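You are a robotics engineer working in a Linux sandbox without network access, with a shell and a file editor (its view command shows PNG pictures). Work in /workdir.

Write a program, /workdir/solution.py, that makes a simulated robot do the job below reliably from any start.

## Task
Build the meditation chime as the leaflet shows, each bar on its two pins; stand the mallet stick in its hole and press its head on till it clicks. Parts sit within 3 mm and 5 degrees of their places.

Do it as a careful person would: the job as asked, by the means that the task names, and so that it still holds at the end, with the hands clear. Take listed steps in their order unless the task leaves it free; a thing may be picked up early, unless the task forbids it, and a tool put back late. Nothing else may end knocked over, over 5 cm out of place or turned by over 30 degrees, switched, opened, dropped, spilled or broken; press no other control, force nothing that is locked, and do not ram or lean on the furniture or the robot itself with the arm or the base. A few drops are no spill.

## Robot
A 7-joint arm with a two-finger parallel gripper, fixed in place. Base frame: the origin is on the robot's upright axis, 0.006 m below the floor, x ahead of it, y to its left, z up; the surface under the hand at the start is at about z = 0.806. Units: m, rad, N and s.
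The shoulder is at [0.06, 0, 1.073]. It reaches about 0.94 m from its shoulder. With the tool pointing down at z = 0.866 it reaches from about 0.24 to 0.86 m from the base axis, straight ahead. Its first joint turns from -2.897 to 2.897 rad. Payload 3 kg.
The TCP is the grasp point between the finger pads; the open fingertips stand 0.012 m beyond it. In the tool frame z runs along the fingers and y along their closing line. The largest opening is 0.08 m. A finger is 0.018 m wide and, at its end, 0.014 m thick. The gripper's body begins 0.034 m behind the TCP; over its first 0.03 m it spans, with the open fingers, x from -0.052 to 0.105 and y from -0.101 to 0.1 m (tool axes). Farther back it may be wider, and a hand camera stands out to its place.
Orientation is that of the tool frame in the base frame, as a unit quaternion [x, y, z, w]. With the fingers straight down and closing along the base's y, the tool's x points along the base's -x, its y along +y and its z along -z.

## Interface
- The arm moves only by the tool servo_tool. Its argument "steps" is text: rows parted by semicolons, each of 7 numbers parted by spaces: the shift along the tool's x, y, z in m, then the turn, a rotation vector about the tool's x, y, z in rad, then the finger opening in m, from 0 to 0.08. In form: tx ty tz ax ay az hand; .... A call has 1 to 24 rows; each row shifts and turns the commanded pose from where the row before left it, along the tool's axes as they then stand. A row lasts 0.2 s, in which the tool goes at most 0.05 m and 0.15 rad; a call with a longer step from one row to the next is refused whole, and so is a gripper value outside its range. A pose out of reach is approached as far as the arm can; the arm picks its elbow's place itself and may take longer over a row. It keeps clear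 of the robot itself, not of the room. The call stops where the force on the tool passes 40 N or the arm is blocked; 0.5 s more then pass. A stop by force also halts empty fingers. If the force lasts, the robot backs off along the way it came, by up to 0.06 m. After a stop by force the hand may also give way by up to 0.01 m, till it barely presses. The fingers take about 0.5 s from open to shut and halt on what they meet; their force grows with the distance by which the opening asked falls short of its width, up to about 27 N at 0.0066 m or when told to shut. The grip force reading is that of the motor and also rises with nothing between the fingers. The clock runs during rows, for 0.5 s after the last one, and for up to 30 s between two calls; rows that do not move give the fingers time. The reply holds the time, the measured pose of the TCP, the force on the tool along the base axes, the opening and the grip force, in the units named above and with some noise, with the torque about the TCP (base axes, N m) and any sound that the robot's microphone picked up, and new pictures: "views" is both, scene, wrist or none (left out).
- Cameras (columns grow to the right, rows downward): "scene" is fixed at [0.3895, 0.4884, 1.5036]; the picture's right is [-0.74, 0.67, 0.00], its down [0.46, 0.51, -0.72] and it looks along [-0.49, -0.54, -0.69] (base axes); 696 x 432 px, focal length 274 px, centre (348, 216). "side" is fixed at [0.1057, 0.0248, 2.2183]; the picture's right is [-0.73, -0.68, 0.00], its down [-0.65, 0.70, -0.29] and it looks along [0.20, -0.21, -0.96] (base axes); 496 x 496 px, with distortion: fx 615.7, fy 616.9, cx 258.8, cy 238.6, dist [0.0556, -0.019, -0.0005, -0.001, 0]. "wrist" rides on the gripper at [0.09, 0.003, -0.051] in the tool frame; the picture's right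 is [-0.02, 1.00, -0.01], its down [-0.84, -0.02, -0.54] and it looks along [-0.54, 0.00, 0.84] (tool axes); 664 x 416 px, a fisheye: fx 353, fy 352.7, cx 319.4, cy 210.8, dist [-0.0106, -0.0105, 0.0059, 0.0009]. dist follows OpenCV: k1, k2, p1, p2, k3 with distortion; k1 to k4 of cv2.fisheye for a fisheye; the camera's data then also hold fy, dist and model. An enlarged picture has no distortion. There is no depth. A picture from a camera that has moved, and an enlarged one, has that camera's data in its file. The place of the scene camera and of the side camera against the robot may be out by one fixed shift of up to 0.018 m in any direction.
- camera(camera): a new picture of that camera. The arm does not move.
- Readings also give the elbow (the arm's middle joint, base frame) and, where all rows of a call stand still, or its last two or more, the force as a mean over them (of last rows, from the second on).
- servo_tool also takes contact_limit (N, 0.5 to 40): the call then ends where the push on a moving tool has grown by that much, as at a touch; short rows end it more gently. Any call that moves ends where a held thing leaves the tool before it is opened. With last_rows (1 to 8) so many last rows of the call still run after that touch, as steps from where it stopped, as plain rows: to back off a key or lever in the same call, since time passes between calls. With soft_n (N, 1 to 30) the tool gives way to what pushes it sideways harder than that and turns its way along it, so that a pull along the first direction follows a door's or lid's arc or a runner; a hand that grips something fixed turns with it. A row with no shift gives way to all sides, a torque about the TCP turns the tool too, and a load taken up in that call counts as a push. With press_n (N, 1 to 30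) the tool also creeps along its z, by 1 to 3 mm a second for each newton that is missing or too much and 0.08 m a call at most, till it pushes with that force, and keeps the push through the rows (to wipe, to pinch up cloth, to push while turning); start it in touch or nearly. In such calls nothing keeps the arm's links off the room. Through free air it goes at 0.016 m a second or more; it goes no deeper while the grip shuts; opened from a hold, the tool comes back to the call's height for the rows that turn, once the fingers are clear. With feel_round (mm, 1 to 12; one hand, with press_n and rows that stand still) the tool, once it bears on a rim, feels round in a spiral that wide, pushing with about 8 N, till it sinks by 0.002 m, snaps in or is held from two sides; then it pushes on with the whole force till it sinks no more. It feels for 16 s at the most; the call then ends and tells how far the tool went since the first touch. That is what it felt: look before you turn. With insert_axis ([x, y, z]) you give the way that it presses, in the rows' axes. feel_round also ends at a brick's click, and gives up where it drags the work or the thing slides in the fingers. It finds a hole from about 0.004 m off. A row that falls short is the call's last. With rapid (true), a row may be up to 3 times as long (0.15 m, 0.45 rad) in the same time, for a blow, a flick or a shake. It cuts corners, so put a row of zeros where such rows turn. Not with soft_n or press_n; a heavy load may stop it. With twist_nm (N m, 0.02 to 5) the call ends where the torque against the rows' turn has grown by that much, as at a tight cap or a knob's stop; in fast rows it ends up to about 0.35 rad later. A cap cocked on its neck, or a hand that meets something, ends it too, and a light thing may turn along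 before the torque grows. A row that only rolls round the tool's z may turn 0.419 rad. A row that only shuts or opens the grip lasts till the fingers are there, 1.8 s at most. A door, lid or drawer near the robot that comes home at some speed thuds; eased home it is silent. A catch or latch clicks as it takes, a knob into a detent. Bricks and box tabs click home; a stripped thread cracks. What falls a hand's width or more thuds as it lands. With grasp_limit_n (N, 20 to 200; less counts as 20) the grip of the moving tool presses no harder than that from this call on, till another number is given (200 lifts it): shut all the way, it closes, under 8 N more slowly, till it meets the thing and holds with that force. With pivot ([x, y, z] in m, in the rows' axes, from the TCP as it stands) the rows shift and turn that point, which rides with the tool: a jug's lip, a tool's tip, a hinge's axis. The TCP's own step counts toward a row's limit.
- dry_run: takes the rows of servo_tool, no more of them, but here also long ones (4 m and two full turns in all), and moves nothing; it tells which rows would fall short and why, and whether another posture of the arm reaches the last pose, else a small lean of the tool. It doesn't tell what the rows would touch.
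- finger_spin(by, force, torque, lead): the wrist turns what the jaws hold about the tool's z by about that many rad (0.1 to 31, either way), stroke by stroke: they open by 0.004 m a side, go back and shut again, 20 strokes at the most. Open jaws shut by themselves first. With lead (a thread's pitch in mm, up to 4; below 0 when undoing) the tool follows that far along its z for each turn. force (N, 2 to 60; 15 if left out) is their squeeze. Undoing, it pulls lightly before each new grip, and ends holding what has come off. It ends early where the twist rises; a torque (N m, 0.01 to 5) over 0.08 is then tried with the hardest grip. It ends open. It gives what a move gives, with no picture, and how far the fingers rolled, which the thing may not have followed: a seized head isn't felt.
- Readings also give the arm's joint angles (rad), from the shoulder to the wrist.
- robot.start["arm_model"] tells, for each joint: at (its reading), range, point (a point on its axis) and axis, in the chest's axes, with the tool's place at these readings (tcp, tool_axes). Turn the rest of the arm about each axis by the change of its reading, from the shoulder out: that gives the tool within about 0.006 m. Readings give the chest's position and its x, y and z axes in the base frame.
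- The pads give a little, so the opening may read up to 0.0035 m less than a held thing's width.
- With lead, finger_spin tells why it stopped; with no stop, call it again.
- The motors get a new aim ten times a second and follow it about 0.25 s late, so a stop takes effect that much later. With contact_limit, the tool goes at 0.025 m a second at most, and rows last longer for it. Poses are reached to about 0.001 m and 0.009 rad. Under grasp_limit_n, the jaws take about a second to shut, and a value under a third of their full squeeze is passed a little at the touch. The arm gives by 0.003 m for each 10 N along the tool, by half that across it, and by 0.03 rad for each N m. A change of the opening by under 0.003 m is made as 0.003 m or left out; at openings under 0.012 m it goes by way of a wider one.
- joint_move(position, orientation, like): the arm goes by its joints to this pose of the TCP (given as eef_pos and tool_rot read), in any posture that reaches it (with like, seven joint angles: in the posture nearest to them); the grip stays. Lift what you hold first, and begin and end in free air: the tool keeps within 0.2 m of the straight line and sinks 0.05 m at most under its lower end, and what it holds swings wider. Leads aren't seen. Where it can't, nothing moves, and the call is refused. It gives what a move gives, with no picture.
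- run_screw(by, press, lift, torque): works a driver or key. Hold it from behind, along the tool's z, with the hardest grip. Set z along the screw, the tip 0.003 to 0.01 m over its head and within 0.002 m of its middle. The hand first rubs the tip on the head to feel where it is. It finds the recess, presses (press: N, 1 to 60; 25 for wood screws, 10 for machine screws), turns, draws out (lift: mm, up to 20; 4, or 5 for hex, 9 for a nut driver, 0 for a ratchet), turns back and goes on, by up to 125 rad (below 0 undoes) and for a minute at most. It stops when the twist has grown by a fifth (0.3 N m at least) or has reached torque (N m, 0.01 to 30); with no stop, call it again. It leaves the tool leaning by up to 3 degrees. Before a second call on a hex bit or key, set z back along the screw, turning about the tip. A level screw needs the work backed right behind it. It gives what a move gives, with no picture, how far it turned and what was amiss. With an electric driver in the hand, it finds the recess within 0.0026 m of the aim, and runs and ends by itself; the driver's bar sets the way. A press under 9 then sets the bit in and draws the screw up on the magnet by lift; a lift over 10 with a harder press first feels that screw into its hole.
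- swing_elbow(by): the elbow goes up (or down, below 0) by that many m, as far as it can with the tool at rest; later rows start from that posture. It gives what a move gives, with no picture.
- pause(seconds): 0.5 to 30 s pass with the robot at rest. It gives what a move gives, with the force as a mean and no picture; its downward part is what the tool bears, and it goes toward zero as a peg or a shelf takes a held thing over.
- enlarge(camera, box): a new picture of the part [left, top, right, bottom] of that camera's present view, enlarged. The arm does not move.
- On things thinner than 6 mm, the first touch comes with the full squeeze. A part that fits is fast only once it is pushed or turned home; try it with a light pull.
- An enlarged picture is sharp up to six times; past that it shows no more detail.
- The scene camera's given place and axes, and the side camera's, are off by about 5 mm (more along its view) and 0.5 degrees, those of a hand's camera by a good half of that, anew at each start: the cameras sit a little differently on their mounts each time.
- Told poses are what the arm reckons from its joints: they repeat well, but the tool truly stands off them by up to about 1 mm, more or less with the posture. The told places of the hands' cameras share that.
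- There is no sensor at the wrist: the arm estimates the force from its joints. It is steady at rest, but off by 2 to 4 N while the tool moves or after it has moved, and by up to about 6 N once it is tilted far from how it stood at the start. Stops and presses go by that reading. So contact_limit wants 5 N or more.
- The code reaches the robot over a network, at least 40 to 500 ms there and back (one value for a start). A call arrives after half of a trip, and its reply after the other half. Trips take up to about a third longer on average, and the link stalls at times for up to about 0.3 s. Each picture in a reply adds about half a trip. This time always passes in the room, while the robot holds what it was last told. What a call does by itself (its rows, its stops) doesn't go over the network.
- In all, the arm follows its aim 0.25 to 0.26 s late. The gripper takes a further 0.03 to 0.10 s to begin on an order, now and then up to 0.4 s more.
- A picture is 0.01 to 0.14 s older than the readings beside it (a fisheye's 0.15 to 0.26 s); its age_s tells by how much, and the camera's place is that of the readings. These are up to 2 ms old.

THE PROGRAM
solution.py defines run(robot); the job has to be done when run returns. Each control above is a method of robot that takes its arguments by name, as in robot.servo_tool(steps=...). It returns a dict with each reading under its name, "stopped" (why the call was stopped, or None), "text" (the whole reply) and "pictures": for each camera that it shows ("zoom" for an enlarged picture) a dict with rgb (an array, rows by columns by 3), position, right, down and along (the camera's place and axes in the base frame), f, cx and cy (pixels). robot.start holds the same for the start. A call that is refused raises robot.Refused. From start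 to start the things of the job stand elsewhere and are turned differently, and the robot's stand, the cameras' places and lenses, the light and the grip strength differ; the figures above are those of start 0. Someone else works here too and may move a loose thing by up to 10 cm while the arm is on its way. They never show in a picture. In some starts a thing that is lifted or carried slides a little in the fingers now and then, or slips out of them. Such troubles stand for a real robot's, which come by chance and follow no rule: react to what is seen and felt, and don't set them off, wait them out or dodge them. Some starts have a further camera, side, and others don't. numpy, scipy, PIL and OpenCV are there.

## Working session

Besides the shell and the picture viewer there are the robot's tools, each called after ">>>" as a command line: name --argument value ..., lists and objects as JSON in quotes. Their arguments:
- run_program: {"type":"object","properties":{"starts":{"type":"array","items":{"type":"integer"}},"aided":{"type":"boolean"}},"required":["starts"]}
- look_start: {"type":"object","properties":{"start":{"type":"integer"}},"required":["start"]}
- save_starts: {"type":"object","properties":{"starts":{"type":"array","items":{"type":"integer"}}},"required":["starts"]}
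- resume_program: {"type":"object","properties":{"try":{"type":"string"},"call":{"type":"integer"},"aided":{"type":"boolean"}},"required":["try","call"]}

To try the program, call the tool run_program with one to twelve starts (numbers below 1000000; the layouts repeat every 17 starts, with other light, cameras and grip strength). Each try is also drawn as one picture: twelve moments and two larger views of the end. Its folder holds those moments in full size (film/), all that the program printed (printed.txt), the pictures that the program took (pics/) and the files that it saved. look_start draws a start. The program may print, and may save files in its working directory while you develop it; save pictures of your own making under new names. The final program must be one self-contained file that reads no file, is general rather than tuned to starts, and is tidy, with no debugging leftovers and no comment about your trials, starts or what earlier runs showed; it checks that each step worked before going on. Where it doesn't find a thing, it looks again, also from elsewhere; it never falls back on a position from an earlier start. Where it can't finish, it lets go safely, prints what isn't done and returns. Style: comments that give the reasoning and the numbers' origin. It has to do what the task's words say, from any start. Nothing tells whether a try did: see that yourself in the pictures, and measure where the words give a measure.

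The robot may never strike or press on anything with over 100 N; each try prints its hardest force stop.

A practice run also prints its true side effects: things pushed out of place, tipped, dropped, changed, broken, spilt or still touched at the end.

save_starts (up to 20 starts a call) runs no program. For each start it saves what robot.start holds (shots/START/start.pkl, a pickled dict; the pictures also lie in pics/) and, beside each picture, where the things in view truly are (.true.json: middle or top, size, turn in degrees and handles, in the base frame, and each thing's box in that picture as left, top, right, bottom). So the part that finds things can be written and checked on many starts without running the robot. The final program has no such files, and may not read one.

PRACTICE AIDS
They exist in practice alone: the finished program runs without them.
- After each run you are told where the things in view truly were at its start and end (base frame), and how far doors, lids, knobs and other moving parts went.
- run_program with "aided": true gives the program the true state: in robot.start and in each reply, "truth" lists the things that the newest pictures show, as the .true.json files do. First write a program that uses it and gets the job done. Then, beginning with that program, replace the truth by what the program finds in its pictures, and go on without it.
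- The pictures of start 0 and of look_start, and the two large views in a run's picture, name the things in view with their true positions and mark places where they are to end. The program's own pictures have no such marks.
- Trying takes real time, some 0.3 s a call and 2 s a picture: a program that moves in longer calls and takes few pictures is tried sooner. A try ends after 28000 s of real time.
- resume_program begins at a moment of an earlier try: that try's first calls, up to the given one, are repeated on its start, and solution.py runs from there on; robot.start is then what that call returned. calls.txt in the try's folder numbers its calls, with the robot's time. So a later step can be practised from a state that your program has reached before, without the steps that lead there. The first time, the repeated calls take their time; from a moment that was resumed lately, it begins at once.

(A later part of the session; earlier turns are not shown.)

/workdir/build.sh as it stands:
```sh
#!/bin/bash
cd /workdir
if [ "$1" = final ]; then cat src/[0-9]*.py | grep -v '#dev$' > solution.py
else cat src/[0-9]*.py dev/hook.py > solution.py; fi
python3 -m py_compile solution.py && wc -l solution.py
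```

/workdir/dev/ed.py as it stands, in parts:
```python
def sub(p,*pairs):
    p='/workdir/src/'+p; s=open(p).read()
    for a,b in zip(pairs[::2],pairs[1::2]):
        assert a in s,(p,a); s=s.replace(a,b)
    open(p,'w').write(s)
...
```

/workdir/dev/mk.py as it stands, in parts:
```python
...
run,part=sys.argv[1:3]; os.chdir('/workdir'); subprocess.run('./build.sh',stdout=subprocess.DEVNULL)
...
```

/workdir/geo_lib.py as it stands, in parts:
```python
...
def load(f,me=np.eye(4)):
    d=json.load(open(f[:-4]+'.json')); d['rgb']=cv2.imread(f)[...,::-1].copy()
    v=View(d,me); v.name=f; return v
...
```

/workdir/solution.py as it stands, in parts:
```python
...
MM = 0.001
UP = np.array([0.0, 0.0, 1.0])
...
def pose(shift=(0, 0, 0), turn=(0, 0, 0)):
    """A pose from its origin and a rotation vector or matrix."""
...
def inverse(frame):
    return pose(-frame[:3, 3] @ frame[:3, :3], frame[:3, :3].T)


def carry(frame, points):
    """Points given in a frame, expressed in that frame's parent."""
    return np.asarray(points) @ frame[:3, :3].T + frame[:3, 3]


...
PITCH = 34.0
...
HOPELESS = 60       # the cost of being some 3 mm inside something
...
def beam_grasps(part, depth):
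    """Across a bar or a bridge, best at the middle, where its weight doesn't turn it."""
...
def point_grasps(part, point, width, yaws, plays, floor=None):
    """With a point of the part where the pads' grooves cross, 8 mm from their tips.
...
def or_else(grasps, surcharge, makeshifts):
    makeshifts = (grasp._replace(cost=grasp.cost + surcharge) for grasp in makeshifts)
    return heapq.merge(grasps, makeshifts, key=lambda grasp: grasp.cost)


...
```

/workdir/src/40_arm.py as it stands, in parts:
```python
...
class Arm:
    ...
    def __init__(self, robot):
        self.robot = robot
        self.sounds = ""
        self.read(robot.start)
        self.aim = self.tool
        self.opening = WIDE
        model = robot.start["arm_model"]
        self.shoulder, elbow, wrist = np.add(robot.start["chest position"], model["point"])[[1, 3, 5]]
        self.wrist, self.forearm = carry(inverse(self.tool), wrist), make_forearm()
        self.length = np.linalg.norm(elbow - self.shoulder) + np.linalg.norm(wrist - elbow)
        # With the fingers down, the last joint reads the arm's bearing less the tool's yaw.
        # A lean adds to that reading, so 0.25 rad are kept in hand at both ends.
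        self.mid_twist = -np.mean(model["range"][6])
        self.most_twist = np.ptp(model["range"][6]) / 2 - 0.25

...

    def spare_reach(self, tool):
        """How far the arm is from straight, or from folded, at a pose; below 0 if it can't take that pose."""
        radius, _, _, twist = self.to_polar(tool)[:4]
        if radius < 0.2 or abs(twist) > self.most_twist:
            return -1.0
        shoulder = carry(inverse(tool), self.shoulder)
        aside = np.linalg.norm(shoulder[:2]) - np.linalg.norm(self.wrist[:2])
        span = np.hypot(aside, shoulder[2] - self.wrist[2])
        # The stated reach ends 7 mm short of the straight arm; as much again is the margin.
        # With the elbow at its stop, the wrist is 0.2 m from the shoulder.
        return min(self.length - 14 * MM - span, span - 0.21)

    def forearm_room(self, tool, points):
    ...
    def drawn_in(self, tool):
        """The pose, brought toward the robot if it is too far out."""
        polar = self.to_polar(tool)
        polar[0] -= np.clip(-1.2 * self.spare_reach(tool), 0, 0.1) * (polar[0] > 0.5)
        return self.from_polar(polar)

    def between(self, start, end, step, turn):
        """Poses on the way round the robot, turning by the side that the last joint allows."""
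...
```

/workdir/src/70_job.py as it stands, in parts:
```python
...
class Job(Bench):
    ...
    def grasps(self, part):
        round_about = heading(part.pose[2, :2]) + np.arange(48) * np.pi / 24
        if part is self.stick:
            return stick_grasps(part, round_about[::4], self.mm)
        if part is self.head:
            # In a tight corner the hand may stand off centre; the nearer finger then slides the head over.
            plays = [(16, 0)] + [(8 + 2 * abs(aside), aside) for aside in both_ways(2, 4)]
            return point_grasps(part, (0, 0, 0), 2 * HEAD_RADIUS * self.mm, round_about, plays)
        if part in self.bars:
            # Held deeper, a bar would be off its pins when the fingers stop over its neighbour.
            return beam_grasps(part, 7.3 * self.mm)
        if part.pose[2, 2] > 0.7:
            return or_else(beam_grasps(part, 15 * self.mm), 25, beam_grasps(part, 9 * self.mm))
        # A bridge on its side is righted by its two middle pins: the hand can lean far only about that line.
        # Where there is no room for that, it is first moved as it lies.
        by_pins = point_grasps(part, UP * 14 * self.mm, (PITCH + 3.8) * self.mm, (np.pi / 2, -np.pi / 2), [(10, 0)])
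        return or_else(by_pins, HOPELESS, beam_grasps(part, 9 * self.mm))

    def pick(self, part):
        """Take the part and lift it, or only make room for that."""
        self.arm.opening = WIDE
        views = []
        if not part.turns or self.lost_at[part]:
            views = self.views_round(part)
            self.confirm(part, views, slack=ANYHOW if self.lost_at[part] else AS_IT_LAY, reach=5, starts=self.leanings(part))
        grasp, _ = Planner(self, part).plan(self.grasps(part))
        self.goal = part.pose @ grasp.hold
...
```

View /workdir/v/a.png

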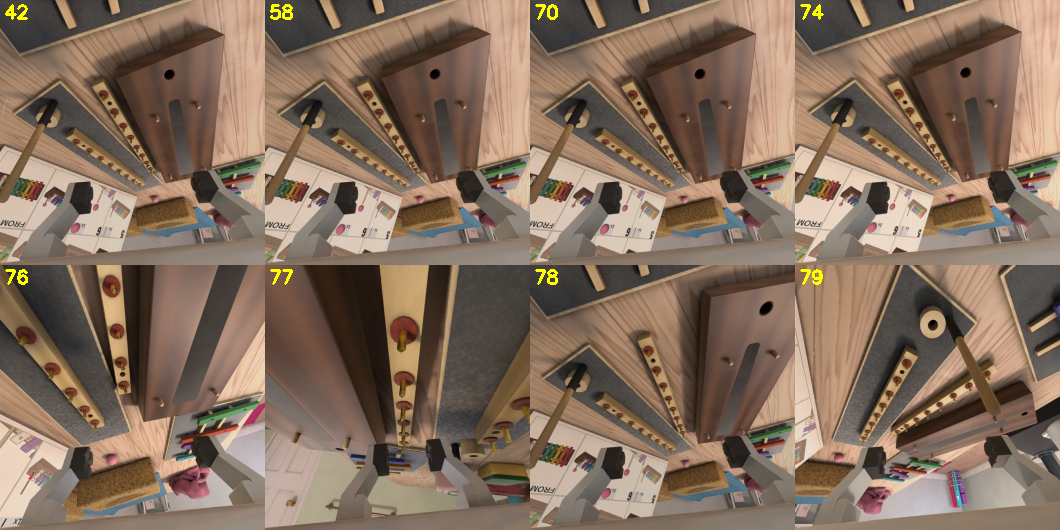

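```bash
cd /workdir && cat src/50_bench.py
```

```text
# ---------------------------------------------------------------------------
# What lies where, and how the hand gets about without touching it
# ---------------------------------------------------------------------------

class Failure(Exception):
    """The job can't go on as it is."""


class Setback(Failure):
    """A step didn't work out, but may at another try."""


class Blocked(Setback):
    """The hand didn't get where it was going."""


# How far a pose may be off before a fit: three shifts in mm, three turns in mrad.
ON_THE_LEVEL = (5, 5, 1, 2, 2, 30)
AS_IT_LAY = (5, 5, 4, 20, 20, 50)
ANYHOW = (15, 15, 15, 300, 300, 100)

# A right fit has 0.8 to 1 of its outline on edges, less in shade; a wrong one about 0.4.
SEEN = 0.6


class Bench:
    def __init__(self, robot):
        self.arm = Arm(robot)
        self.camera = Camera(self.arm)
        self.base = make_base()
        self.bridges = [make_bridge(), make_bridge()]
        self.bars = [make_bar(number, colour) for number, colour in enumerate(BAR_PAINTS)]
        self.stick, self.head = make_stick(), make_head()
        self.parts = [self.base, *self.bridges, *self.bars, self.stick, self.head]
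        self.built = [self.base]
        self.held, self.in_hand = None, None            # the part in the fingers, and its pose there
        self.lost_at = collections.defaultdict(list)    # where parts went missing
        self.snags = []                                 # tool poses that turned out to be blocked
        self.bump_height = 0.0                          # the highest that the hand has met something unmapped
        self.mm = MM                                    # one model millimetre at this kit's size
        self.level = BENCH_GUESS
        self.clutter = np.zeros((0, 3))                 # points on tall things that aren't parts
        self.boards = np.zeros((0, 3))                  # points on the boards and rails

    def others(self, *parts):
        return [part for part in self.parts if part.pose is not None and part not in parts]

    # -- getting about --

    def obstacles(self, *without):
        return np.vstack([self.clutter] + [part.skin() for part in self.others(*without)])

    def room(self, tools, points):
        """The least distance of the forearm, the hand and its load from the points and the bench, at these poses."""
        hand = make_hand(WIDE, np.eye(4))
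        movers = [(hand, hand.pose)] + [(self.held, self.in_hand)] * (self.held is not None)
        placed = [(part, tool @ offset) for tool in tools for part, offset in movers]
        return min(*(part.distance(points, at).min(initial=1) for part, at in placed),
                   *(carry(at, part.corners)[:, 2].min() - self.level for part, at in placed),
                   *(self.arm.forearm_room(tool, points) for tool in tools))

    def snagged(self, tool):
        """How often a pose like this one, within some 2 cm and 0.3 rad, has been blocked."""
        return sum(np.exp(-np.sum((difference(snag, tool) * (50, 50, 50, 3, 3, 1)) ** 2)) for snag in self.snags)

    def move(self, *targets, **options):
        """Move the arm and keep track of its load; False if it was stopped."""
        arrived = self.arm.move(*targets, **options)
        self.track_load()
        return arrived

    def track_load(self):
        if self.held:
            self.held.pose = self.arm.tool @ self.in_hand
            # The thinnest part is 8 mm thick, and the opening reads 3.5 mm short at most.
            if self.arm.gap < 3.5 * MM:
                lost, self.held = self.held, None
                self.lose(lost)
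                raise Setback(f"the {lost.name} slipped out of the fingers")

    def travel(self, target):
        """Go up, across and down, no higher than it takes to clear everything by 15 mm."""
        self.arm.raise_elbow()
        self.arm.unwind()
        ends, points = (self.arm.aim, target), self.obstacles(self.held)
        for height in max(self.bump_height + 0.05, *(end[2, 3] for end in ends)) + np.arange(0, 0.25, 0.025):
            way = [self.arm.drawn_in(raised(end, height - end[2, 3])) for end in ends]
            if self.room(self.arm.between(*way, 0.02, 0.15), points) > 15 * MM:
                break
        note("travel at", (height - self.level) * 1000)  #dev
        # A fast arm strikes hard, so the way down is felt from where there is less room than that.
        down = self.arm.between(way[1], target, 0.015, 0.15)
        clear = list(itertools.takewhile(lambda tool: self.room([tool], points) > 15 * MM, down))
        arrived = self.move(*way, *clear[-1:])
        if not arrived and self.arm.reply["stopped"]:
            self.bump_height = max(self.bump_height, self.arm.tool[2, 3])
        if arrived and len(clear) < len(down):
            note("felt down", len(down) - len(clear))  #dev
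            arrived = self.move(target, step=0.005, contact_limit=TOUCH)
        if not arrived:
            self.snags.append(target)
            raise Blocked("the arm was stopped on its way")
        self.arm.correct_aim()

    def stand_over(self, point, height, turn=0.0, pitch=0.25):
        """Aim the camera at a point, as nearly from the given side and slant as there is room."""
        points = self.obstacles(self.held)
        options = itertools.product((0, 0.06, 0.12), (turn, turn / 2, 0), (0, 0.15, 0.3, 0.45, 0.6))
        tools = (self.camera.stance(point, height + higher, self.arm.bearing(point) + yaw, pitch - slant)
                 for higher, yaw, slant in options)
        free = (tool for tool in tools
                if self.arm.spare_reach(tool) > 0.02 and self.snagged(tool) < 0.1 and self.room([tool], points) > 20 * MM)
        for tool in itertools.islice(free, 2):
            with contextlib.suppress(Blocked):
                self.travel(tool)
                return True
        return False

    def three_views(self):
        """Views from here, from 5 cm aside and from 5 cm farther in or out."""
        polar = self.arm.to_polar(self.arm.aim)
        views = [self.camera.view()]
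        for change in ((0, 0.05 / polar[0]), (np.copysign(0.05, 0.3 - polar[0]), 0)):
            place = self.arm.from_polar(polar + np.pad(change, (0, 5)))[:3, 3]
            self.move(pose(place, self.arm.aim[:3, :3]))
            views.append(self.camera.view())
        return views

    def views_round(self, part):
        """Close views from two sides, which fix its height and tilt as one can't; the head's socket wants three."""
        share = 1.0 if part.turns else 0.6 if part is self.head else 0.75
        turns = (3.0, 0.9, -0.9, 0, 2.0) if part is self.head else (0.9, -0.9, 0, 2.0, 3.0)
        views = (self.camera.view(part.middle, share) for turn in turns
                 if self.stand_over(part.middle, 0.19, turn, -0.15) and self.in_sight(part))
        return list(itertools.islice(views, 2 + (part is self.head)))

    def in_sight(self, part):
        eye = (self.arm.tool @ self.camera.mount)[:3, 3]
        sight, clutter = unit(eye - part.middle), self.clutter - part.middle
        barring = (np.linalg.norm(np.cross(clutter, sight), axis=1) < 20 * MM) & (clutter @ sight > 0)
        return barring.sum() < 5 and not self.base.hides(part.middle[None], eye)[0]

    # -- the base, the kit's size and the camera's mount --

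    def resize(self, factor):
        self.mm *= factor
        for part in self.parts:
            part.resize(self.mm / MM)

    def sight_base(self, view, middle, half):
        """Find the base in one view. A kit of another size looks nearer or farther there."""
        starts = [pose((found[:3, 3] - view.eye) * farther) @ found
                  for _, found in search(self.base, view, middle, half, cell=4 * MM)
                  for farther in (0, -0.04, 0.04, -0.08)]
        self.base.pose = starts[0]
        return fit([self.base], [view], (20, 20, 30, 15, 15, 60), reach=8, starts=starts[1:])

    def find_base(self):
        """Look round from the start's height, which is clear of everything on the bench."""
        height = max(self.arm.tool[2, 3], self.level + 0.33)
        for bearing in (0.2, -0.5, 0.9, -1.2, 1.6, -1.9):
            self.travel(self.arm.from_polar(np.r_[0.38, bearing, height, -self.arm.mid_twist, 0, 0, 0]))
            middle = np.r_[self.arm.tool[:2, 3], self.level + BASE_HEIGHT * self.mm]
            for _, found in search(self.base, self.camera.wide_view(), middle, 0.55, cell=4 * MM, count=1):
                if self.stand_over(found[:3, 3], 0.36):
                    view = self.camera.view()
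                    seen = self.sight_base(view, found[:3, 3], 0.3)
                    note("base", _, seen)  #dev
                    if seen > 0.7:
                        return view
                    self.base.pose = None
        raise Setback("the base wasn't found")

    def calibrate(self):
        """Find the base's pose, its size and the mount error that agree with views from all sides."""
        sightings = [(self.find_base(), self.base.pose)]
        self.agree(sightings)
        for turn, pitch, height in ((-1.6, -0.1, 0.24), (-0.5, 0.55, 0.3), (0.3, -0.15, 0.23),
                                    (1.5, 0.45, 0.3), (3.0, 0.0, 0.25)):
            known = self.base.pose
            if self.stand_over(known[:3, 3], height, turn, pitch):
                view = self.camera.view()
                seen = self.sight_base(view, known[:3, 3], 0.26)
                note("calibration view", seen)  #dev
                if seen > 0.7:
                    sightings.append((view, self.base.pose))
            self.base.pose = known
            self.agree(sightings)
        if len(sightings) < 3:
            raise Setback("the base couldn't be measured")
        self.touch_base()

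    def touch_base(self):
        """The views tell least how far up the fingers the camera sits; a touch on the base tells that."""
        spot = carry(self.base.pose, (0, 40 * self.mm, 0))
        touch = backed(tool_pose(spot, self.arm.bearing(spot)), FINGERTIP)
        self.arm.opening = 0
        self.travel(raised(touch, 0.015))
        if not self.move(raised(touch, -6 * MM), step=CREEP, contact_limit=TOUCH):
            note("touch base", (self.arm.tool - touch)[:3, 3] * 1000, self.arm.force)  #dev
            self.arm.press(LIGHT)
            error = np.clip(self.arm.tool[2, 3] - touch[2, 3], -3 * MM, 3 * MM)
            note("touch base", error * 1000, self.arm.force)  #dev
            camera = self.camera
            camera.mount_error = pose(-error * camera.mount[2, :3]) @ camera.mount_error
            self.base.pose, self.level = raised(self.base.pose, error), self.level + error
        self.move(raised(touch, 0.03))
        note("after press", difference(self.arm.aim, self.arm.tool) * 1000)  #dev
        self.arm.opening = WIDE

    def agree(self, sightings):
        start = levelled(self.base.pose, self.base.place[2])
        corners = self.base.solids[0][:4] * 0.8

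        def misfit(x):
            base, size, mount_error = start @ pose(x[:3], (0, 0, x[3])), 1 + x[4], pose(x[5:8], x[8:])
            # The mount is good to 3 mm and 5 mrad, the guessed height to 10 mm, a view to 0.3 mm.
            errors = [x[5:8] / (3 * MM), x[8:] / 0.005,
                      [(base[2, 3] - BASE_HEIGHT * self.mm * size - BENCH_GUESS) / (10 * MM)]]
            for view, seen_at in sightings:
                seen = carry(inverse(view.pose) @ seen_at, corners)
                reckoned = carry(inverse(view.told @ mount_error) @ base, corners * size)
                errors.append(np.cross(unit(seen), reckoned).ravel() / (0.3 * MM * size))
            return np.concatenate(errors)

        x = least_squares(misfit, np.zeros(11), x_scale=MM, loss="soft_l1", f_scale=2).x
        self.base.pose = start @ pose(x[:3], (0, 0, x[3]))
        self.camera.mount_error = pose(x[5:8], x[8:])
        self.resize(1 + x[4])
        # A sighting of the resized base lies as much farther along its line of sight.
        sightings[:] = [(view, pose((at[:3, 3] - view.eye) * x[4]) @ at) for view, at in sightings]
        self.level = self.base.place[2] - BASE_HEIGHT * self.mm
        note("agree", len(sightings), "size", self.mm * 1e6, "level", self.level * 1000, "mount", x[5:] * 1000, "base", self.base.place * 1000)  #dev

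    def fit_chime(self, views, **options):
        """Fit the base and all that is built on it. It starts level each time, so errors don't add up."""
        place_parts(self.built, levelled(self.base.pose, self.level + BASE_HEIGHT * self.mm))
        return fit(self.built, views, ON_THE_LEVEL, self.others(*self.built), **options)

    def seek_base(self):
        """Find the base again after it has been moved, with all that is built on it."""
        known = self.base.pose
        for turn in (0, 1.5, -1.5):
            if self.stand_over(known[:3, 3], 0.36, turn):
                view = self.camera.view()
                # Bars may hide the marks that tell its two ends apart.
                starts = [found @ pose(turn=(0, 0, half_turn)) for half_turn in (0, np.pi)
                          for _, found in search(self.base, view, known[:3, 3], 0.3, cell=3 * MM)]
                if self.fit_chime([view], reach=8, starts=starts) > 0.7:
                    return
                place_parts(self.built, known)
        raise Setback("the base wasn't found")

    # -- the loose parts --

    def behind(self):
        """The direction across the base, away from the robot and the bench's front edge."""
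        across = self.base.pose[:3, 1]
        return across * np.sign((self.base.place - self.arm.shoulder) @ across)

    def stations(self):
        """Places to look at: the parts are laid out up to 0.45 m beside the base and 0.3 m behind it."""
        return [carry(self.base.pose, (x, 0, -BASE_HEIGHT * self.mm)) + y * self.behind()
                for x, y in ((0.33, 0.0), (0.2, 0.17), (-0.05, 0.19), (-0.3, 0.2), (-0.33, -0.02))]

    def survey(self):
        self.calibrate()
        looks = [(station, self.three_views()) for station in self.stations() if self.stand_over(station, 0.36)]
        for part in (*self.bars, *self.bridges, self.stick, self.head):
            self.spot(part, looks)
        self.map_clutter(looks)
        self.map_boards(looks)

    def map_boards(self, looks):
        loads = self.others(self.base, self.stick, self.head)
        cloud = np.vstack([board_points(views[0], station + UP * BOARD_HEIGHT * self.mm, 0.28, self.base, loads)
                           for station, views in looks])
        # Set 3 mm low, the points don't count against fingertips that stop just over them.
        self.boards = cloud[np.unique((cloud / (4 * MM)).round(), axis=0, return_index=True)[1]] - UP * 3 * MM

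    def map_clutter(self, looks):
        clouds = [self.clutter]
        for station, (first, *partners) in looks:
            one, other = (stereo_points(first, partner, station, 0.32) for partner in partners)
            # Wood grain makes false points along one baseline, but not the same along both.
            if len(one) and len(other):
                clouds.append(one[cKDTree(other).query(one)[0] < 4 * MM])
        cloud = np.unique((np.vstack(clouds) / (4 * MM)).round(), axis=0) * 4 * MM
        cloud = cloud[cloud[:, 2] > self.level + 12 * MM]
        for part in self.others():
            cloud = cloud[part.distance(cloud) > 20 * MM]
        # A surface has some 25 points within 12 mm of each; stray points have few.
        cloud = cloud[cKDTree(cloud).query(cloud, 12)[0][:, -1] < 12 * MM]
        # Low points are told from the bench too poorly, but for those at the foot of something tall.
        self.clutter = cloud[cKDTree(cloud[cloud[:, 2] > self.level + 30 * MM]).query(cloud)[0] < 25 * MM]

    def rests(self, part, fallen):
        """The heights over the bench and the attitudes at which to search for a part's origin."""
        floors = [RAIL_HEIGHT if part in self.bars else BOARD_HEIGHT if part in self.bridges else BOARD_HEIGHT / 2]
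        attitudes = [np.eye(4)]
        if fallen:
            floors = [BOARD_HEIGHT / 2, RAIL_HEIGHT, BASE_HEIGHT, BASE_HEIGHT + BRIDGE_HEIGHT + BAR_THICKNESS]
            attitudes += [pose(turn=(np.pi / 2, 0, 0))] * (part is not self.head)
        return [(floor * self.mm - carry(lying, part.corners)[:, 2].min(), lying)
                for floor, lying in itertools.product(floors, attitudes)]

    def leanings(self, part):
        """Poses from which to fit a part that may lean on something."""
        if part is self.head or part is self.stick and part.pose[2, 2] > 0.9:
            return []
        length = np.eye(3)[part.extent.argmax()]
        across = unit(np.cross(part.pose[2, :3], length))
        return [part.turned(pitch * across) @ inverse(part.pose) @ part.turned(roll * length)
                for pitch in both_ways(0.22, 0.45) for roll in both_ways(*[0.5] * bool(part.turns))][1:]

    def lose(self, part):
        self.lost_at[part].append(part.middle)
        part.pose = None

    def seek(self, part):
        """Look for a lost part round where it was last, then all over the bench, then from other sides."""
        self.arm.opening = WIDE
        last = (self.lost_at[part] or [self.base.place])[-1]
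        places = sorted((last, self.base.place, *self.stations()), key=lambda place: np.linalg.norm(place - last))
        for turn, place in itertools.product((0, 1.6, -1.6), places):
            station = np.r_[place[:2], self.level]
            if not self.stand_over(station, 0.3, turn):
                continue
            views = self.three_views()
            # Whatever moved this part may have moved its neighbours.
            moved = [other for other in self.others(*self.built) if np.linalg.norm(other.middle - station) < 0.15
                     and support([other], views, self.others(other), if_hidden=1.0) < 0.4]
            for other in moved:
                self.lose(other)
            for sought in (*moved, part):
                if sought is self.stick or not self.spot(sought, [(station, views)], least=1.25):
                    self.spot(sought, [(station, views)], fallen=True)
            if part.pose is not None:
                return
        raise Failure(f"the {part.name} wasn't found")

    def matches(self, part, looks, fallen):
        for station, views in looks:
            if part is self.stick:
                found = [search_stick(views, station + UP * 6 * MM, 0.24, self.mm, upright) for upright in {True, not fallen}]
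            else:
                found = [search(part, views[0], station + UP * height, 0.28, lying, count=3 if part.turns else 8)
                         for height, lying in self.rests(part, fallen)]
            yield from ((score, at, views) for score, at in itertools.chain(*found))

    def spot(self, part, looks, fallen=False, least=1.0):
        """Set the part's pose to its best match in the looks; False if none is good enough.

        Support and half the score add up to 1.1 to 1.4 for the right thing, to 0.9 for look-alikes.
        """
        others, best = self.others(part), None
        matches = [match for match in self.matches(part, looks, fallen)
                   if all(other.distance(carry(match[1], [part.centre]))[0] > 0 for other in others)]
        for score, part.pose, views in sorted(matches, key=lambda match: -match[0])[:8 if fallen else 5]:
            if fallen:
                seen = self.refit(part, views, ANYHOW, reach=8, starts=self.leanings(part))
            else:
                seen = self.refit(part, views, np.multiply(AS_IT_LAY, 2))
            note("   ", part.name, score, seen, carry(inverse(self.base.pose), part.middle) * 1000, part.pose[2, :3] * 10)  #dev
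            # A match counts for less each time that a closer look doesn't bear it out.
            seen -= 0.1 * sum(np.linalg.norm(place - part.middle) < 15 * MM for place in self.lost_at[part][1:])
            if seen + score / 2 > least:
                least, best = seen + score / 2, part.pose
                if seen > 0.95:
                    break
        part.pose = best
        note("spotted", part.name, least, best is not None and truth_error(part))  #dev
        return best is not None

    def can_be(self, part):
        """A part fits its picture in the leaflet, or the edges of other parts, only if it is sunk into something."""
        core = (part.skin() + part.middle) / 2
        sunk = (np.mean(other.distance(core) < 0) > 0.2 for other in self.others(part, self.stick))
        return part.bottom > self.level - 6 * MM and not any(sunk)

    def refit(self, part, views, slack=AS_IT_LAY, **options):
        before = part.pose  #dev
        if part is self.head:
            slack = (*slack[:3], 0.1, 0.1, 0.1)    # a ball's outline doesn't show its turns
        seen = fit([part], views, slack, self.others(part), possible=self.can_be, **options)
        note("refit", part.name, seen, difference(before, part.pose) * 1000, truth_error(part))  #dev
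        return seen
```

```bash
cd /workdir && cat dev/hook.py | head -70; python3 - <<'E'
import pickle,numpy as np
np.set_printoptions(precision=3,suppress=True,linewidth=200)
c=pickle.load(open('runs/028_start14/calls.pkl','rb'))
print(len(c), type(c[5]), len(c[5]))
E
```

```text
# ---- dev hook ----
import pickle, time, traceback, os
_LOG=[]; _CALLS=[]; _TRUTH={}; _STATE={'n':0,'pic':0,'t':0}
def _fmt(x):
    if isinstance(x,(float,np.floating)): return f'{x:.2f}'
    if isinstance(x,np.ndarray): return '['+' '.join(f'{v:.1f}' for v in x.ravel())+']'
    return str(x)
def note(*a):
    _LOG.append(f"c{_STATE['n']} p{_STATE['pic']} t{_STATE['t']:.0f} "+' '.join(_fmt(x) for x in a))
def truth_error(part):
    T=_STATE.get('truth_all')
    if not T: return ''
    key={'bridge':'pin bridge','stick':'mallet stick','head':'mallet head','base':'chime base'}.get(part.name,'chime bar')
    c=carry(part.pose,(part.corners.min(0)+part.corners.max(0))/2)
    L=[c-t['centre'] for t in T if t['name']==key and 'centre' in t]
    return 'truth err '+_fmt(min(L,key=np.linalg.norm)*1000) if L else ''
class _Spy:
    def __init__(s,robot): s.r=robot; s.start=robot.start; s.Refused=robot.Refused; _STATE['truth_all']=list(robot.start.get('truth',[]))
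    def __getattr__(s,name):
        def call(**kw):
            try: r=getattr(s.r,name)(**kw)
            except s.Refused as e:
                note('REFUSED',name,e); _CALLS.append((name,kw,str(e))); raise
            _STATE['n']+=1; _STATE['t']=r.get('time',_STATE['t'])
            if r.get('pictures'): _STATE['pic']+=1
            if r.get('truth'): _STATE['truth_all']=(list(r['truth'])+_STATE['truth_all'])[:400]
            q=dict(r); q['pictures']={k:{a:b for a,b in v.items() if a!='rgb'} for k,v in (r.get('pictures') or {}).items()}
            _CALLS.append((name,kw,q))
            extra={k:v for k,v in r.items() if k not in ('stopped','text','time','eef_pos','tool_rot','force','moment','finger_gap','finger_force','joint angles','elbow','chest position','chest axes','pictures','truth','taken') and 'mean' not in k and 'joints allow' not in k and 'times;' not in k and 'stopped in' not in k and 'stops so' not in k}
            if (extra and name!='swing_elbow') or (r.get('stopped') and 'as was asked' not in r['stopped']): note('  >',name,r.get('stopped'),extra,r.get('force'),r.get('finger_gap'))
            return r
        return call
_run=run
def run(robot):
    t0=time.process_time()
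    try: _run(_Spy(robot))
    except Exception:
        note(traceback.format_exc()); print(traceback.format_exc()[-120:])
    note('cpu',time.process_time()-t0)
    if not os.environ.get('REPLAY'):
        open('log.txt','w').write('\n'.join(_LOG)+'\n')
        st=dict(robot.start); st['pictures']={k:v for k,v in st['pictures'].items() if k=='wrist'}
        pickle.dump((st,_CALLS),open('calls.pkl','wb'))Traceback (most recent call last):
  File "<stdin>", line 4, in <module>
IndexError: tuple index out of range
```

```bash
cd /workdir && python3 - <<'E'
import pickle,numpy as np
np.set_printoptions(precision=3,suppress=True,linewidth=200)
st,c=pickle.load(open('runs/028_start14/calls.pkl','rb'))
p=0
for i,(n,kw,r) in enumerate(c):
    if n=='enlarge': p+=1; continue
    if p==77: print(i,n,r['time'],np.array(r['eef_pos']),np.array(r['joint angles']),r['finger_gap'],r['force'],str(r['stopped'])[:40], kw.get('steps','').count(';')+1)
E
```

```text
306 servo_tool 978.5 [0.596 0.117 0.849] [ 1.033  0.627 -0.794  2.026  0.258  0.929  1.726] 0.0299 [-0.3, -1.1, 0.2] None 2
307 servo_tool 979.5 [0.597 0.116 0.848] [ 1.03   0.63  -0.791  2.023  0.262  0.927  1.724] 0.0299 [0.6, 0.5, 1.4] None 2
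308 servo_tool 980.5 [0.597 0.116 0.849] [ 1.031  0.628 -0.792  2.023  0.26   0.929  1.724] 0.0299 [0.6, 0.3, 0.9] None 2
309 servo_tool 986.1 [0.594 0.112 0.817] [ 0.995  0.681 -0.749  2.032  0.297  0.867  1.709] 0.0296 [0.4, 0.6, 1.2] stopped in row 24: the force on the tool 24
310 servo_tool 988.5 [0.496 0.091 0.857] [ 1.26   0.358 -0.96   2.41   0.103  0.778  1.834] 0.0299 [0.9, 1.0, -0.7] None 9
311 swing_elbow 989.6 [0.496 0.091 0.857] [ 1.124  0.302 -0.831  2.412  0.002  0.777  1.908] 0.0299 [-1.1, 0.3, 0.1] None 1
312 servo_tool 995.1 [0.539 0.052 0.951] [ 1.222 -0.063 -1.133  2.454  0.023  0.686 -0.627] 0.0798 [-2.3, -0.3, 0.3] None 24
313 servo_tool 997.0 [0.547 0.043 0.951] [ 1.253 -0.054 -1.194  2.459  0.148  0.641 -1.22 ] 0.0798 [-0.1, -0.3, -0.3] None 7
```

```bash
cd /workdir && python3 - <<'E'
import sys; sys.path.insert(0,'dev')
from ed import *
sub('src/40_arm.py',
'''        self.length = np.linalg.norm(elbow - self.shoulder) + np.linalg.norm(wrist - elbow)
''','''        self.length = np.linalg.norm(elbow - self.shoulder) + np.linalg.norm(wrist - elbow)
        # The stated reach ends 7 mm short of the straight arm; as much again is the margin.
        self.reach = self.length - 14 * MM
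''',
'''    def spare_reach(self, tool):
''','''    def span(self, tool):
        """The distance from the shoulder to the wrist at a pose."""
        shoulder = carry(inverse(tool), self.shoulder)
        return np.hypot(np.linalg.norm(shoulder[:2]) - np.linalg.norm(self.wrist[:2]), shoulder[2] - self.wrist[2])

    def spare_reach(self, tool):
''',
'''        shoulder = carry(inverse(tool), self.shoulder)
        aside = np.linalg.norm(shoulder[:2]) - np.linalg.norm(self.wrist[:2])
        span = np.hypot(aside, shoulder[2] - self.wrist[2])
        # The stated reach ends 7 mm short of the straight arm; as much again is the margin.
        # With the elbow at its stop, the wrist is 0.2 m from the shoulder.
        return min(self.length - 14 * MM - span, span - 0.21)
''','''        span = self.span(tool)
        # With the elbow at its stop, the wrist is 0.2 m from the shoulder.
        return min(self.reach - span, span - 0.21)
''',
'''np.clip(-1.2 * self.spare_reach(tool), 0, 0.1) * (polar[0] > 0.5)''','''np.clip(1.2 * (self.span(tool) - self.reach), 0, 0.1)''')
between('src/70_job.py','        if part.pose[2, 2] > 0.7:\n            return or_else','    def pick(self, part):',
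'''        # A bridge's two middle pins offer a hold even in a narrow gap, and only about their line
        # can the hand lean far enough to right a bridge that lies on its side.
        by_pins = point_grasps(part, UP * 14 * self.mm, (PITCH + 3.8) * self.mm, (np.pi / 2, -np.pi / 2), [(10, 0)])
        deep, shallow = beam_grasps(part, 15 * self.mm), beam_grasps(part, 9 * self.mm)
        if part.pose[2, 2] > 0.7:
            return or_else(or_else(deep, 25, shallow), HOPELESS, by_pins)
        return or_else(by_pins, HOPELESS, shallow)

''')
E
sed -n 95,115p src/70_job.py; cat dev/ed.py; cat dev/x_side.py; tail -5 solution.py
```

```text
    # -- picking up --

    def grasps(self, part):
        round_about = heading(part.pose[2, :2]) + np.arange(48) * np.pi / 24
        if part is self.stick:
            return stick_grasps(part, round_about[::4], self.mm)
        if part is self.head:
            # In a tight corner the hand may stand off centre; the nearer finger then slides the head over.
            plays = [(16, 0)] + [(8 + 2 * abs(aside), aside) for aside in both_ways(2, 4)]
            return point_grasps(part, (0, 0, 0), 2 * HEAD_RADIUS * self.mm, round_about, plays)
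        if part in self.bars:
            # Held deeper, a bar would be off its pins when the fingers stop over its neighbour.
            return beam_grasps(part, 7.3 * self.mm)
        if part.pose[2, 2] > 0.7:
            return or_else(beam_grasps(part, 15 * self.mm), 25, beam_grasps(part, 9 * self.mm))
        # A bridge on its side is righted by its two middle pins: the hand can lean far only about that line.
        # Where there is no room for that, it is first moved as it lies.
        by_pins = point_grasps(part, UP * 14 * self.mm, (PITCH + 3.8) * self.mm, (np.pi / 2, -np.pi / 2), [(10, 0)])
        return or_else(by_pins, HOPELESS, beam_grasps(part, 9 * self.mm))

    def pick(self, part):
def sub(p,*pairs):
    p='/workdir/src/'+p; s=open(p).read()
    for a,b in zip(pairs[::2],pairs[1::2]):
        assert a in s,(p,a); s=s.replace(a,b)
    open(p,'w').write(s)
def between(p,a,b,new):
    p='/workdir/src/'+p; s=open(p).read(); i=s.index(a); j=s.index(b,i+1) if b else len(s)
    open(p,'w').write(s[:i]+new+s[j:])

# tip the part out of a rolled hand, then let the program recover; ROUNDS times
def _build(self):
    R=np.random.default_rng(SEED); self.survey()
    for part in PARTS(self):
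        if part in self.built: self.built.remove(part)
        try:
            while not self.held: self.pick(part)
            home=self.homes[part]; f=R.uniform(*SPAN); p=home[:3,3]*(1-f)+self.seat(part)[:3,3]*f; p[2]=self.level+HIGH
            at=pose(p,(0,0,heading(part.pose[:3,0])+R.uniform(-.25,.25)))
            self.travel(raised(at@inverse(self.in_hand),.03))
            self.move(at@pose(turn=(R.choice([-1,1])*ROLL,0,0))@inverse(self.in_hand),contact_limit=10)
            self.held=None; self.arm.grip(WIDE); self.lose(part); self.move(raised(at@inverse(self.in_hand),.06))
        except Setback as e: note('SETBACK',e)
        try: self.install(part)
        except Failure as e: note('FAILED',e); break
        self.lost_at.clear(); self.snags.clear()
Job.build=_build; MOST_STEPS=12; ROLL=.9; HIGH=.125; SPAN=(0,.6); SEED=0
        try: self.install(part)
        except Failure as e: note('FAILED',e); break
        self.lost_at.clear(); self.snags.clear()
Job.build=_build; MOST_STEPS=12; ROLL=.9; HIGH=.125; SPAN=(0,.6); SEED=0
PARTS=lambda s:[s.bridges[0]]*2+[s.bridges[1]]*2Traceback (most recent call last):
  File "<stdin>", line 3, in <module>
  File "/workdir/dev/ed.py", line 2, in sub
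    p='/workdir/src/'+p; s=open(p).read()
                           ~~~~^^^
FileNotFoundError: [Errno 2] No such file or directory: '/workdir/src/src/40_arm.py'
```

```bash
cd /workdir && python3 - <<'E'
import sys; sys.path.insert(0,'dev')
from ed import *
sub('40_arm.py',
'''        self.length = np.linalg.norm(elbow - self.shoulder) + np.linalg.norm(wrist - elbow)
''','''        self.length = np.linalg.norm(elbow - self.shoulder) + np.linalg.norm(wrist - elbow)
        # The stated reach ends 7 mm short of the straight arm; as much again is the margin.
        self.reach = self.length - 14 * MM
''',
'''    def spare_reach(self, tool):
''','''    def span(self, tool):
        """The distance from the shoulder to the wrist at a pose."""
        shoulder = carry(inverse(tool), self.shoulder)
        return np.hypot(np.linalg.norm(shoulder[:2]) - np.linalg.norm(self.wrist[:2]), shoulder[2] - self.wrist[2])

    def spare_reach(self, tool):
''',
'''        shoulder = carry(inverse(tool), self.shoulder)
        aside = np.linalg.norm(shoulder[:2]) - np.linalg.norm(self.wrist[:2])
        span = np.hypot(aside, shoulder[2] - self.wrist[2])
        # The stated reach ends 7 mm short of the straight arm; as much again is the margin.
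        # With the elbow at its stop, the wrist is 0.2 m from the shoulder.
        return min(self.length - 14 * MM - span, span - 0.21)
''','''        span = self.span(tool)
        # With the elbow at its stop, the wrist is 0.2 m from the shoulder.
        return min(self.reach - span, span - 0.21)
''',
'''np.clip(-1.2 * self.spare_reach(tool), 0, 0.1) * (polar[0] > 0.5)''','''np.clip(1.2 * (self.span(tool) - self.reach), 0, 0.1)''')
between('70_job.py','        if part.pose[2, 2] > 0.7:\n            return or_else','    def pick(self, part):',
'''        # A bridge's two middle pins offer a hold even in a narrow gap, and only about their line
        # can the hand lean far enough to right a bridge that lies on its side.
        by_pins = point_grasps(part, UP * 14 * self.mm, (PITCH + 3.8) * self.mm, (np.pi / 2, -np.pi / 2), [(10, 0)])
        deep, shallow = beam_grasps(part, 15 * self.mm), beam_grasps(part, 9 * self.mm)
        if part.pose[2, 2] > 0.7:
            return or_else(or_else(deep, 25, shallow), HOPELESS, by_pins)
        return or_else(by_pins, HOPELESS, shallow)

''')
E
python3 dev/mk.py 017_start14 bridge x_side.py 'PARTS=lambda s:[s.bridges[0]]*2+[s.bridges[1]]*2'
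```

```text
call 52
```

>>> resume_program --try "017_start14" --call 52 --aided true

```text
start 14: the program ran to its end; ended at 556 s after 252 calls; force stops 0; side effects: none; picture: runs/029_start14/film.png
truly, at the start (base frame, m): chime base middle [0.511, 0.171, 0.815], turned -96.0 degrees; pin bridge middle [0.62, 0.143, 0.815], turned 95.0 degrees; pin bridge middle [0.666, 0.189, 0.815], turned 95.0 degrees; chime bar middle [0.422, 0.471, 0.811], turned 88.0 degrees; chime bar middle [0.518, -0.146, 0.811], turned -79.0 degrees; chime bar middle [0.484, -0.242, 0.811], turned 82.0 degrees; chime bar middle [0.405, 0.392, 0.811], turned -86.0 degrees; chime bar middle [0.433, 0.601, 0.811], turned -96.0 degrees; chime bar middle [0.519, -0.084, 0.811], turned 87.0 degrees; chime bar middle [0.438, 0.527, 0.811], turned -117.0 degrees; chime bar middle [0.519, -0.201, 0.811], turned 95.0 degrees; mallet stick middle [0.658, 0.005, 0.871], turned 8.0 degrees; mallet head middle [0.672, 0.487, 0.803], turned -44.0 degrees; bar board middle [0.423, 0.5, 0.799], turned -92.0 degrees
truly, at the end (base frame, m): chime base middle [0.511, 0.171, 0.815], turned -96.0 degrees; pin bridge middle [0.479, 0.186, 0.843], turned 88.0 degrees; pin bridge middle [0.546, 0.18, 0.843], turned -99.0 degrees; chime bar middle [0.422, 0.471, 0.811], turned 88.0 degrees; chime bar middle [0.518, -0.146, 0.811], turned -79.0 degrees; chime bar middle [0.484, -0.242, 0.811], turned 82.0 degrees; chime bar middle [0.405, 0.392, 0.811], turned -86.0 degrees; chime bar middle [0.433, 0.601, 0.811], turned -96.0 degrees; chime bar middle [0.519, -0.084, 0.811], turned 87.0 degrees; chime bar middle [0.438, 0.527, 0.811], turned -117.0 degrees; chime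 bar middle [0.519, -0.201, 0.811], turned 95.0 degrees; mallet stick middle [0.658, 0.005, 0.871], turned 8.0 degrees; mallet head middle [0.672, 0.487, 0.803], turned -44.0 degrees; bridge board middle [0.669, 0.189, 0.805], turned -87.0 degrees; chime leaflet middle [0.866, 0.257, 0.924], turned -77.0 degrees
truly, parts that move: middle bench drawer slides from 0 (shut) to 360 (open) mm: 0 at the start, 0 to 0 on the way, 0 at the end; add key slides from 0 (shut) to 2 (open) mm: -0 at the start, -0 to -0 on the way, -0 at the end
The chime is built, and the mallet stands in its hole with its head on.
```

```bash
cd /workdir && ./S 029_start14 | cut -c1-220; ./build.sh && rm -rf dev/src_v4 && cp -r src dev/src_v4
```

```text
#029_start14 g11
p2 bridge: bri? bri+ g62 layp9 g2 L =0.3 g2
p19 bridge: bri? bri+ g46 L =0.5 g2
p32 bridge: bri? bri+ g11 layp39 g2 L =0.2 g2
p49 bridge: bri+ g2 L =0.4
2027 solution.py
```

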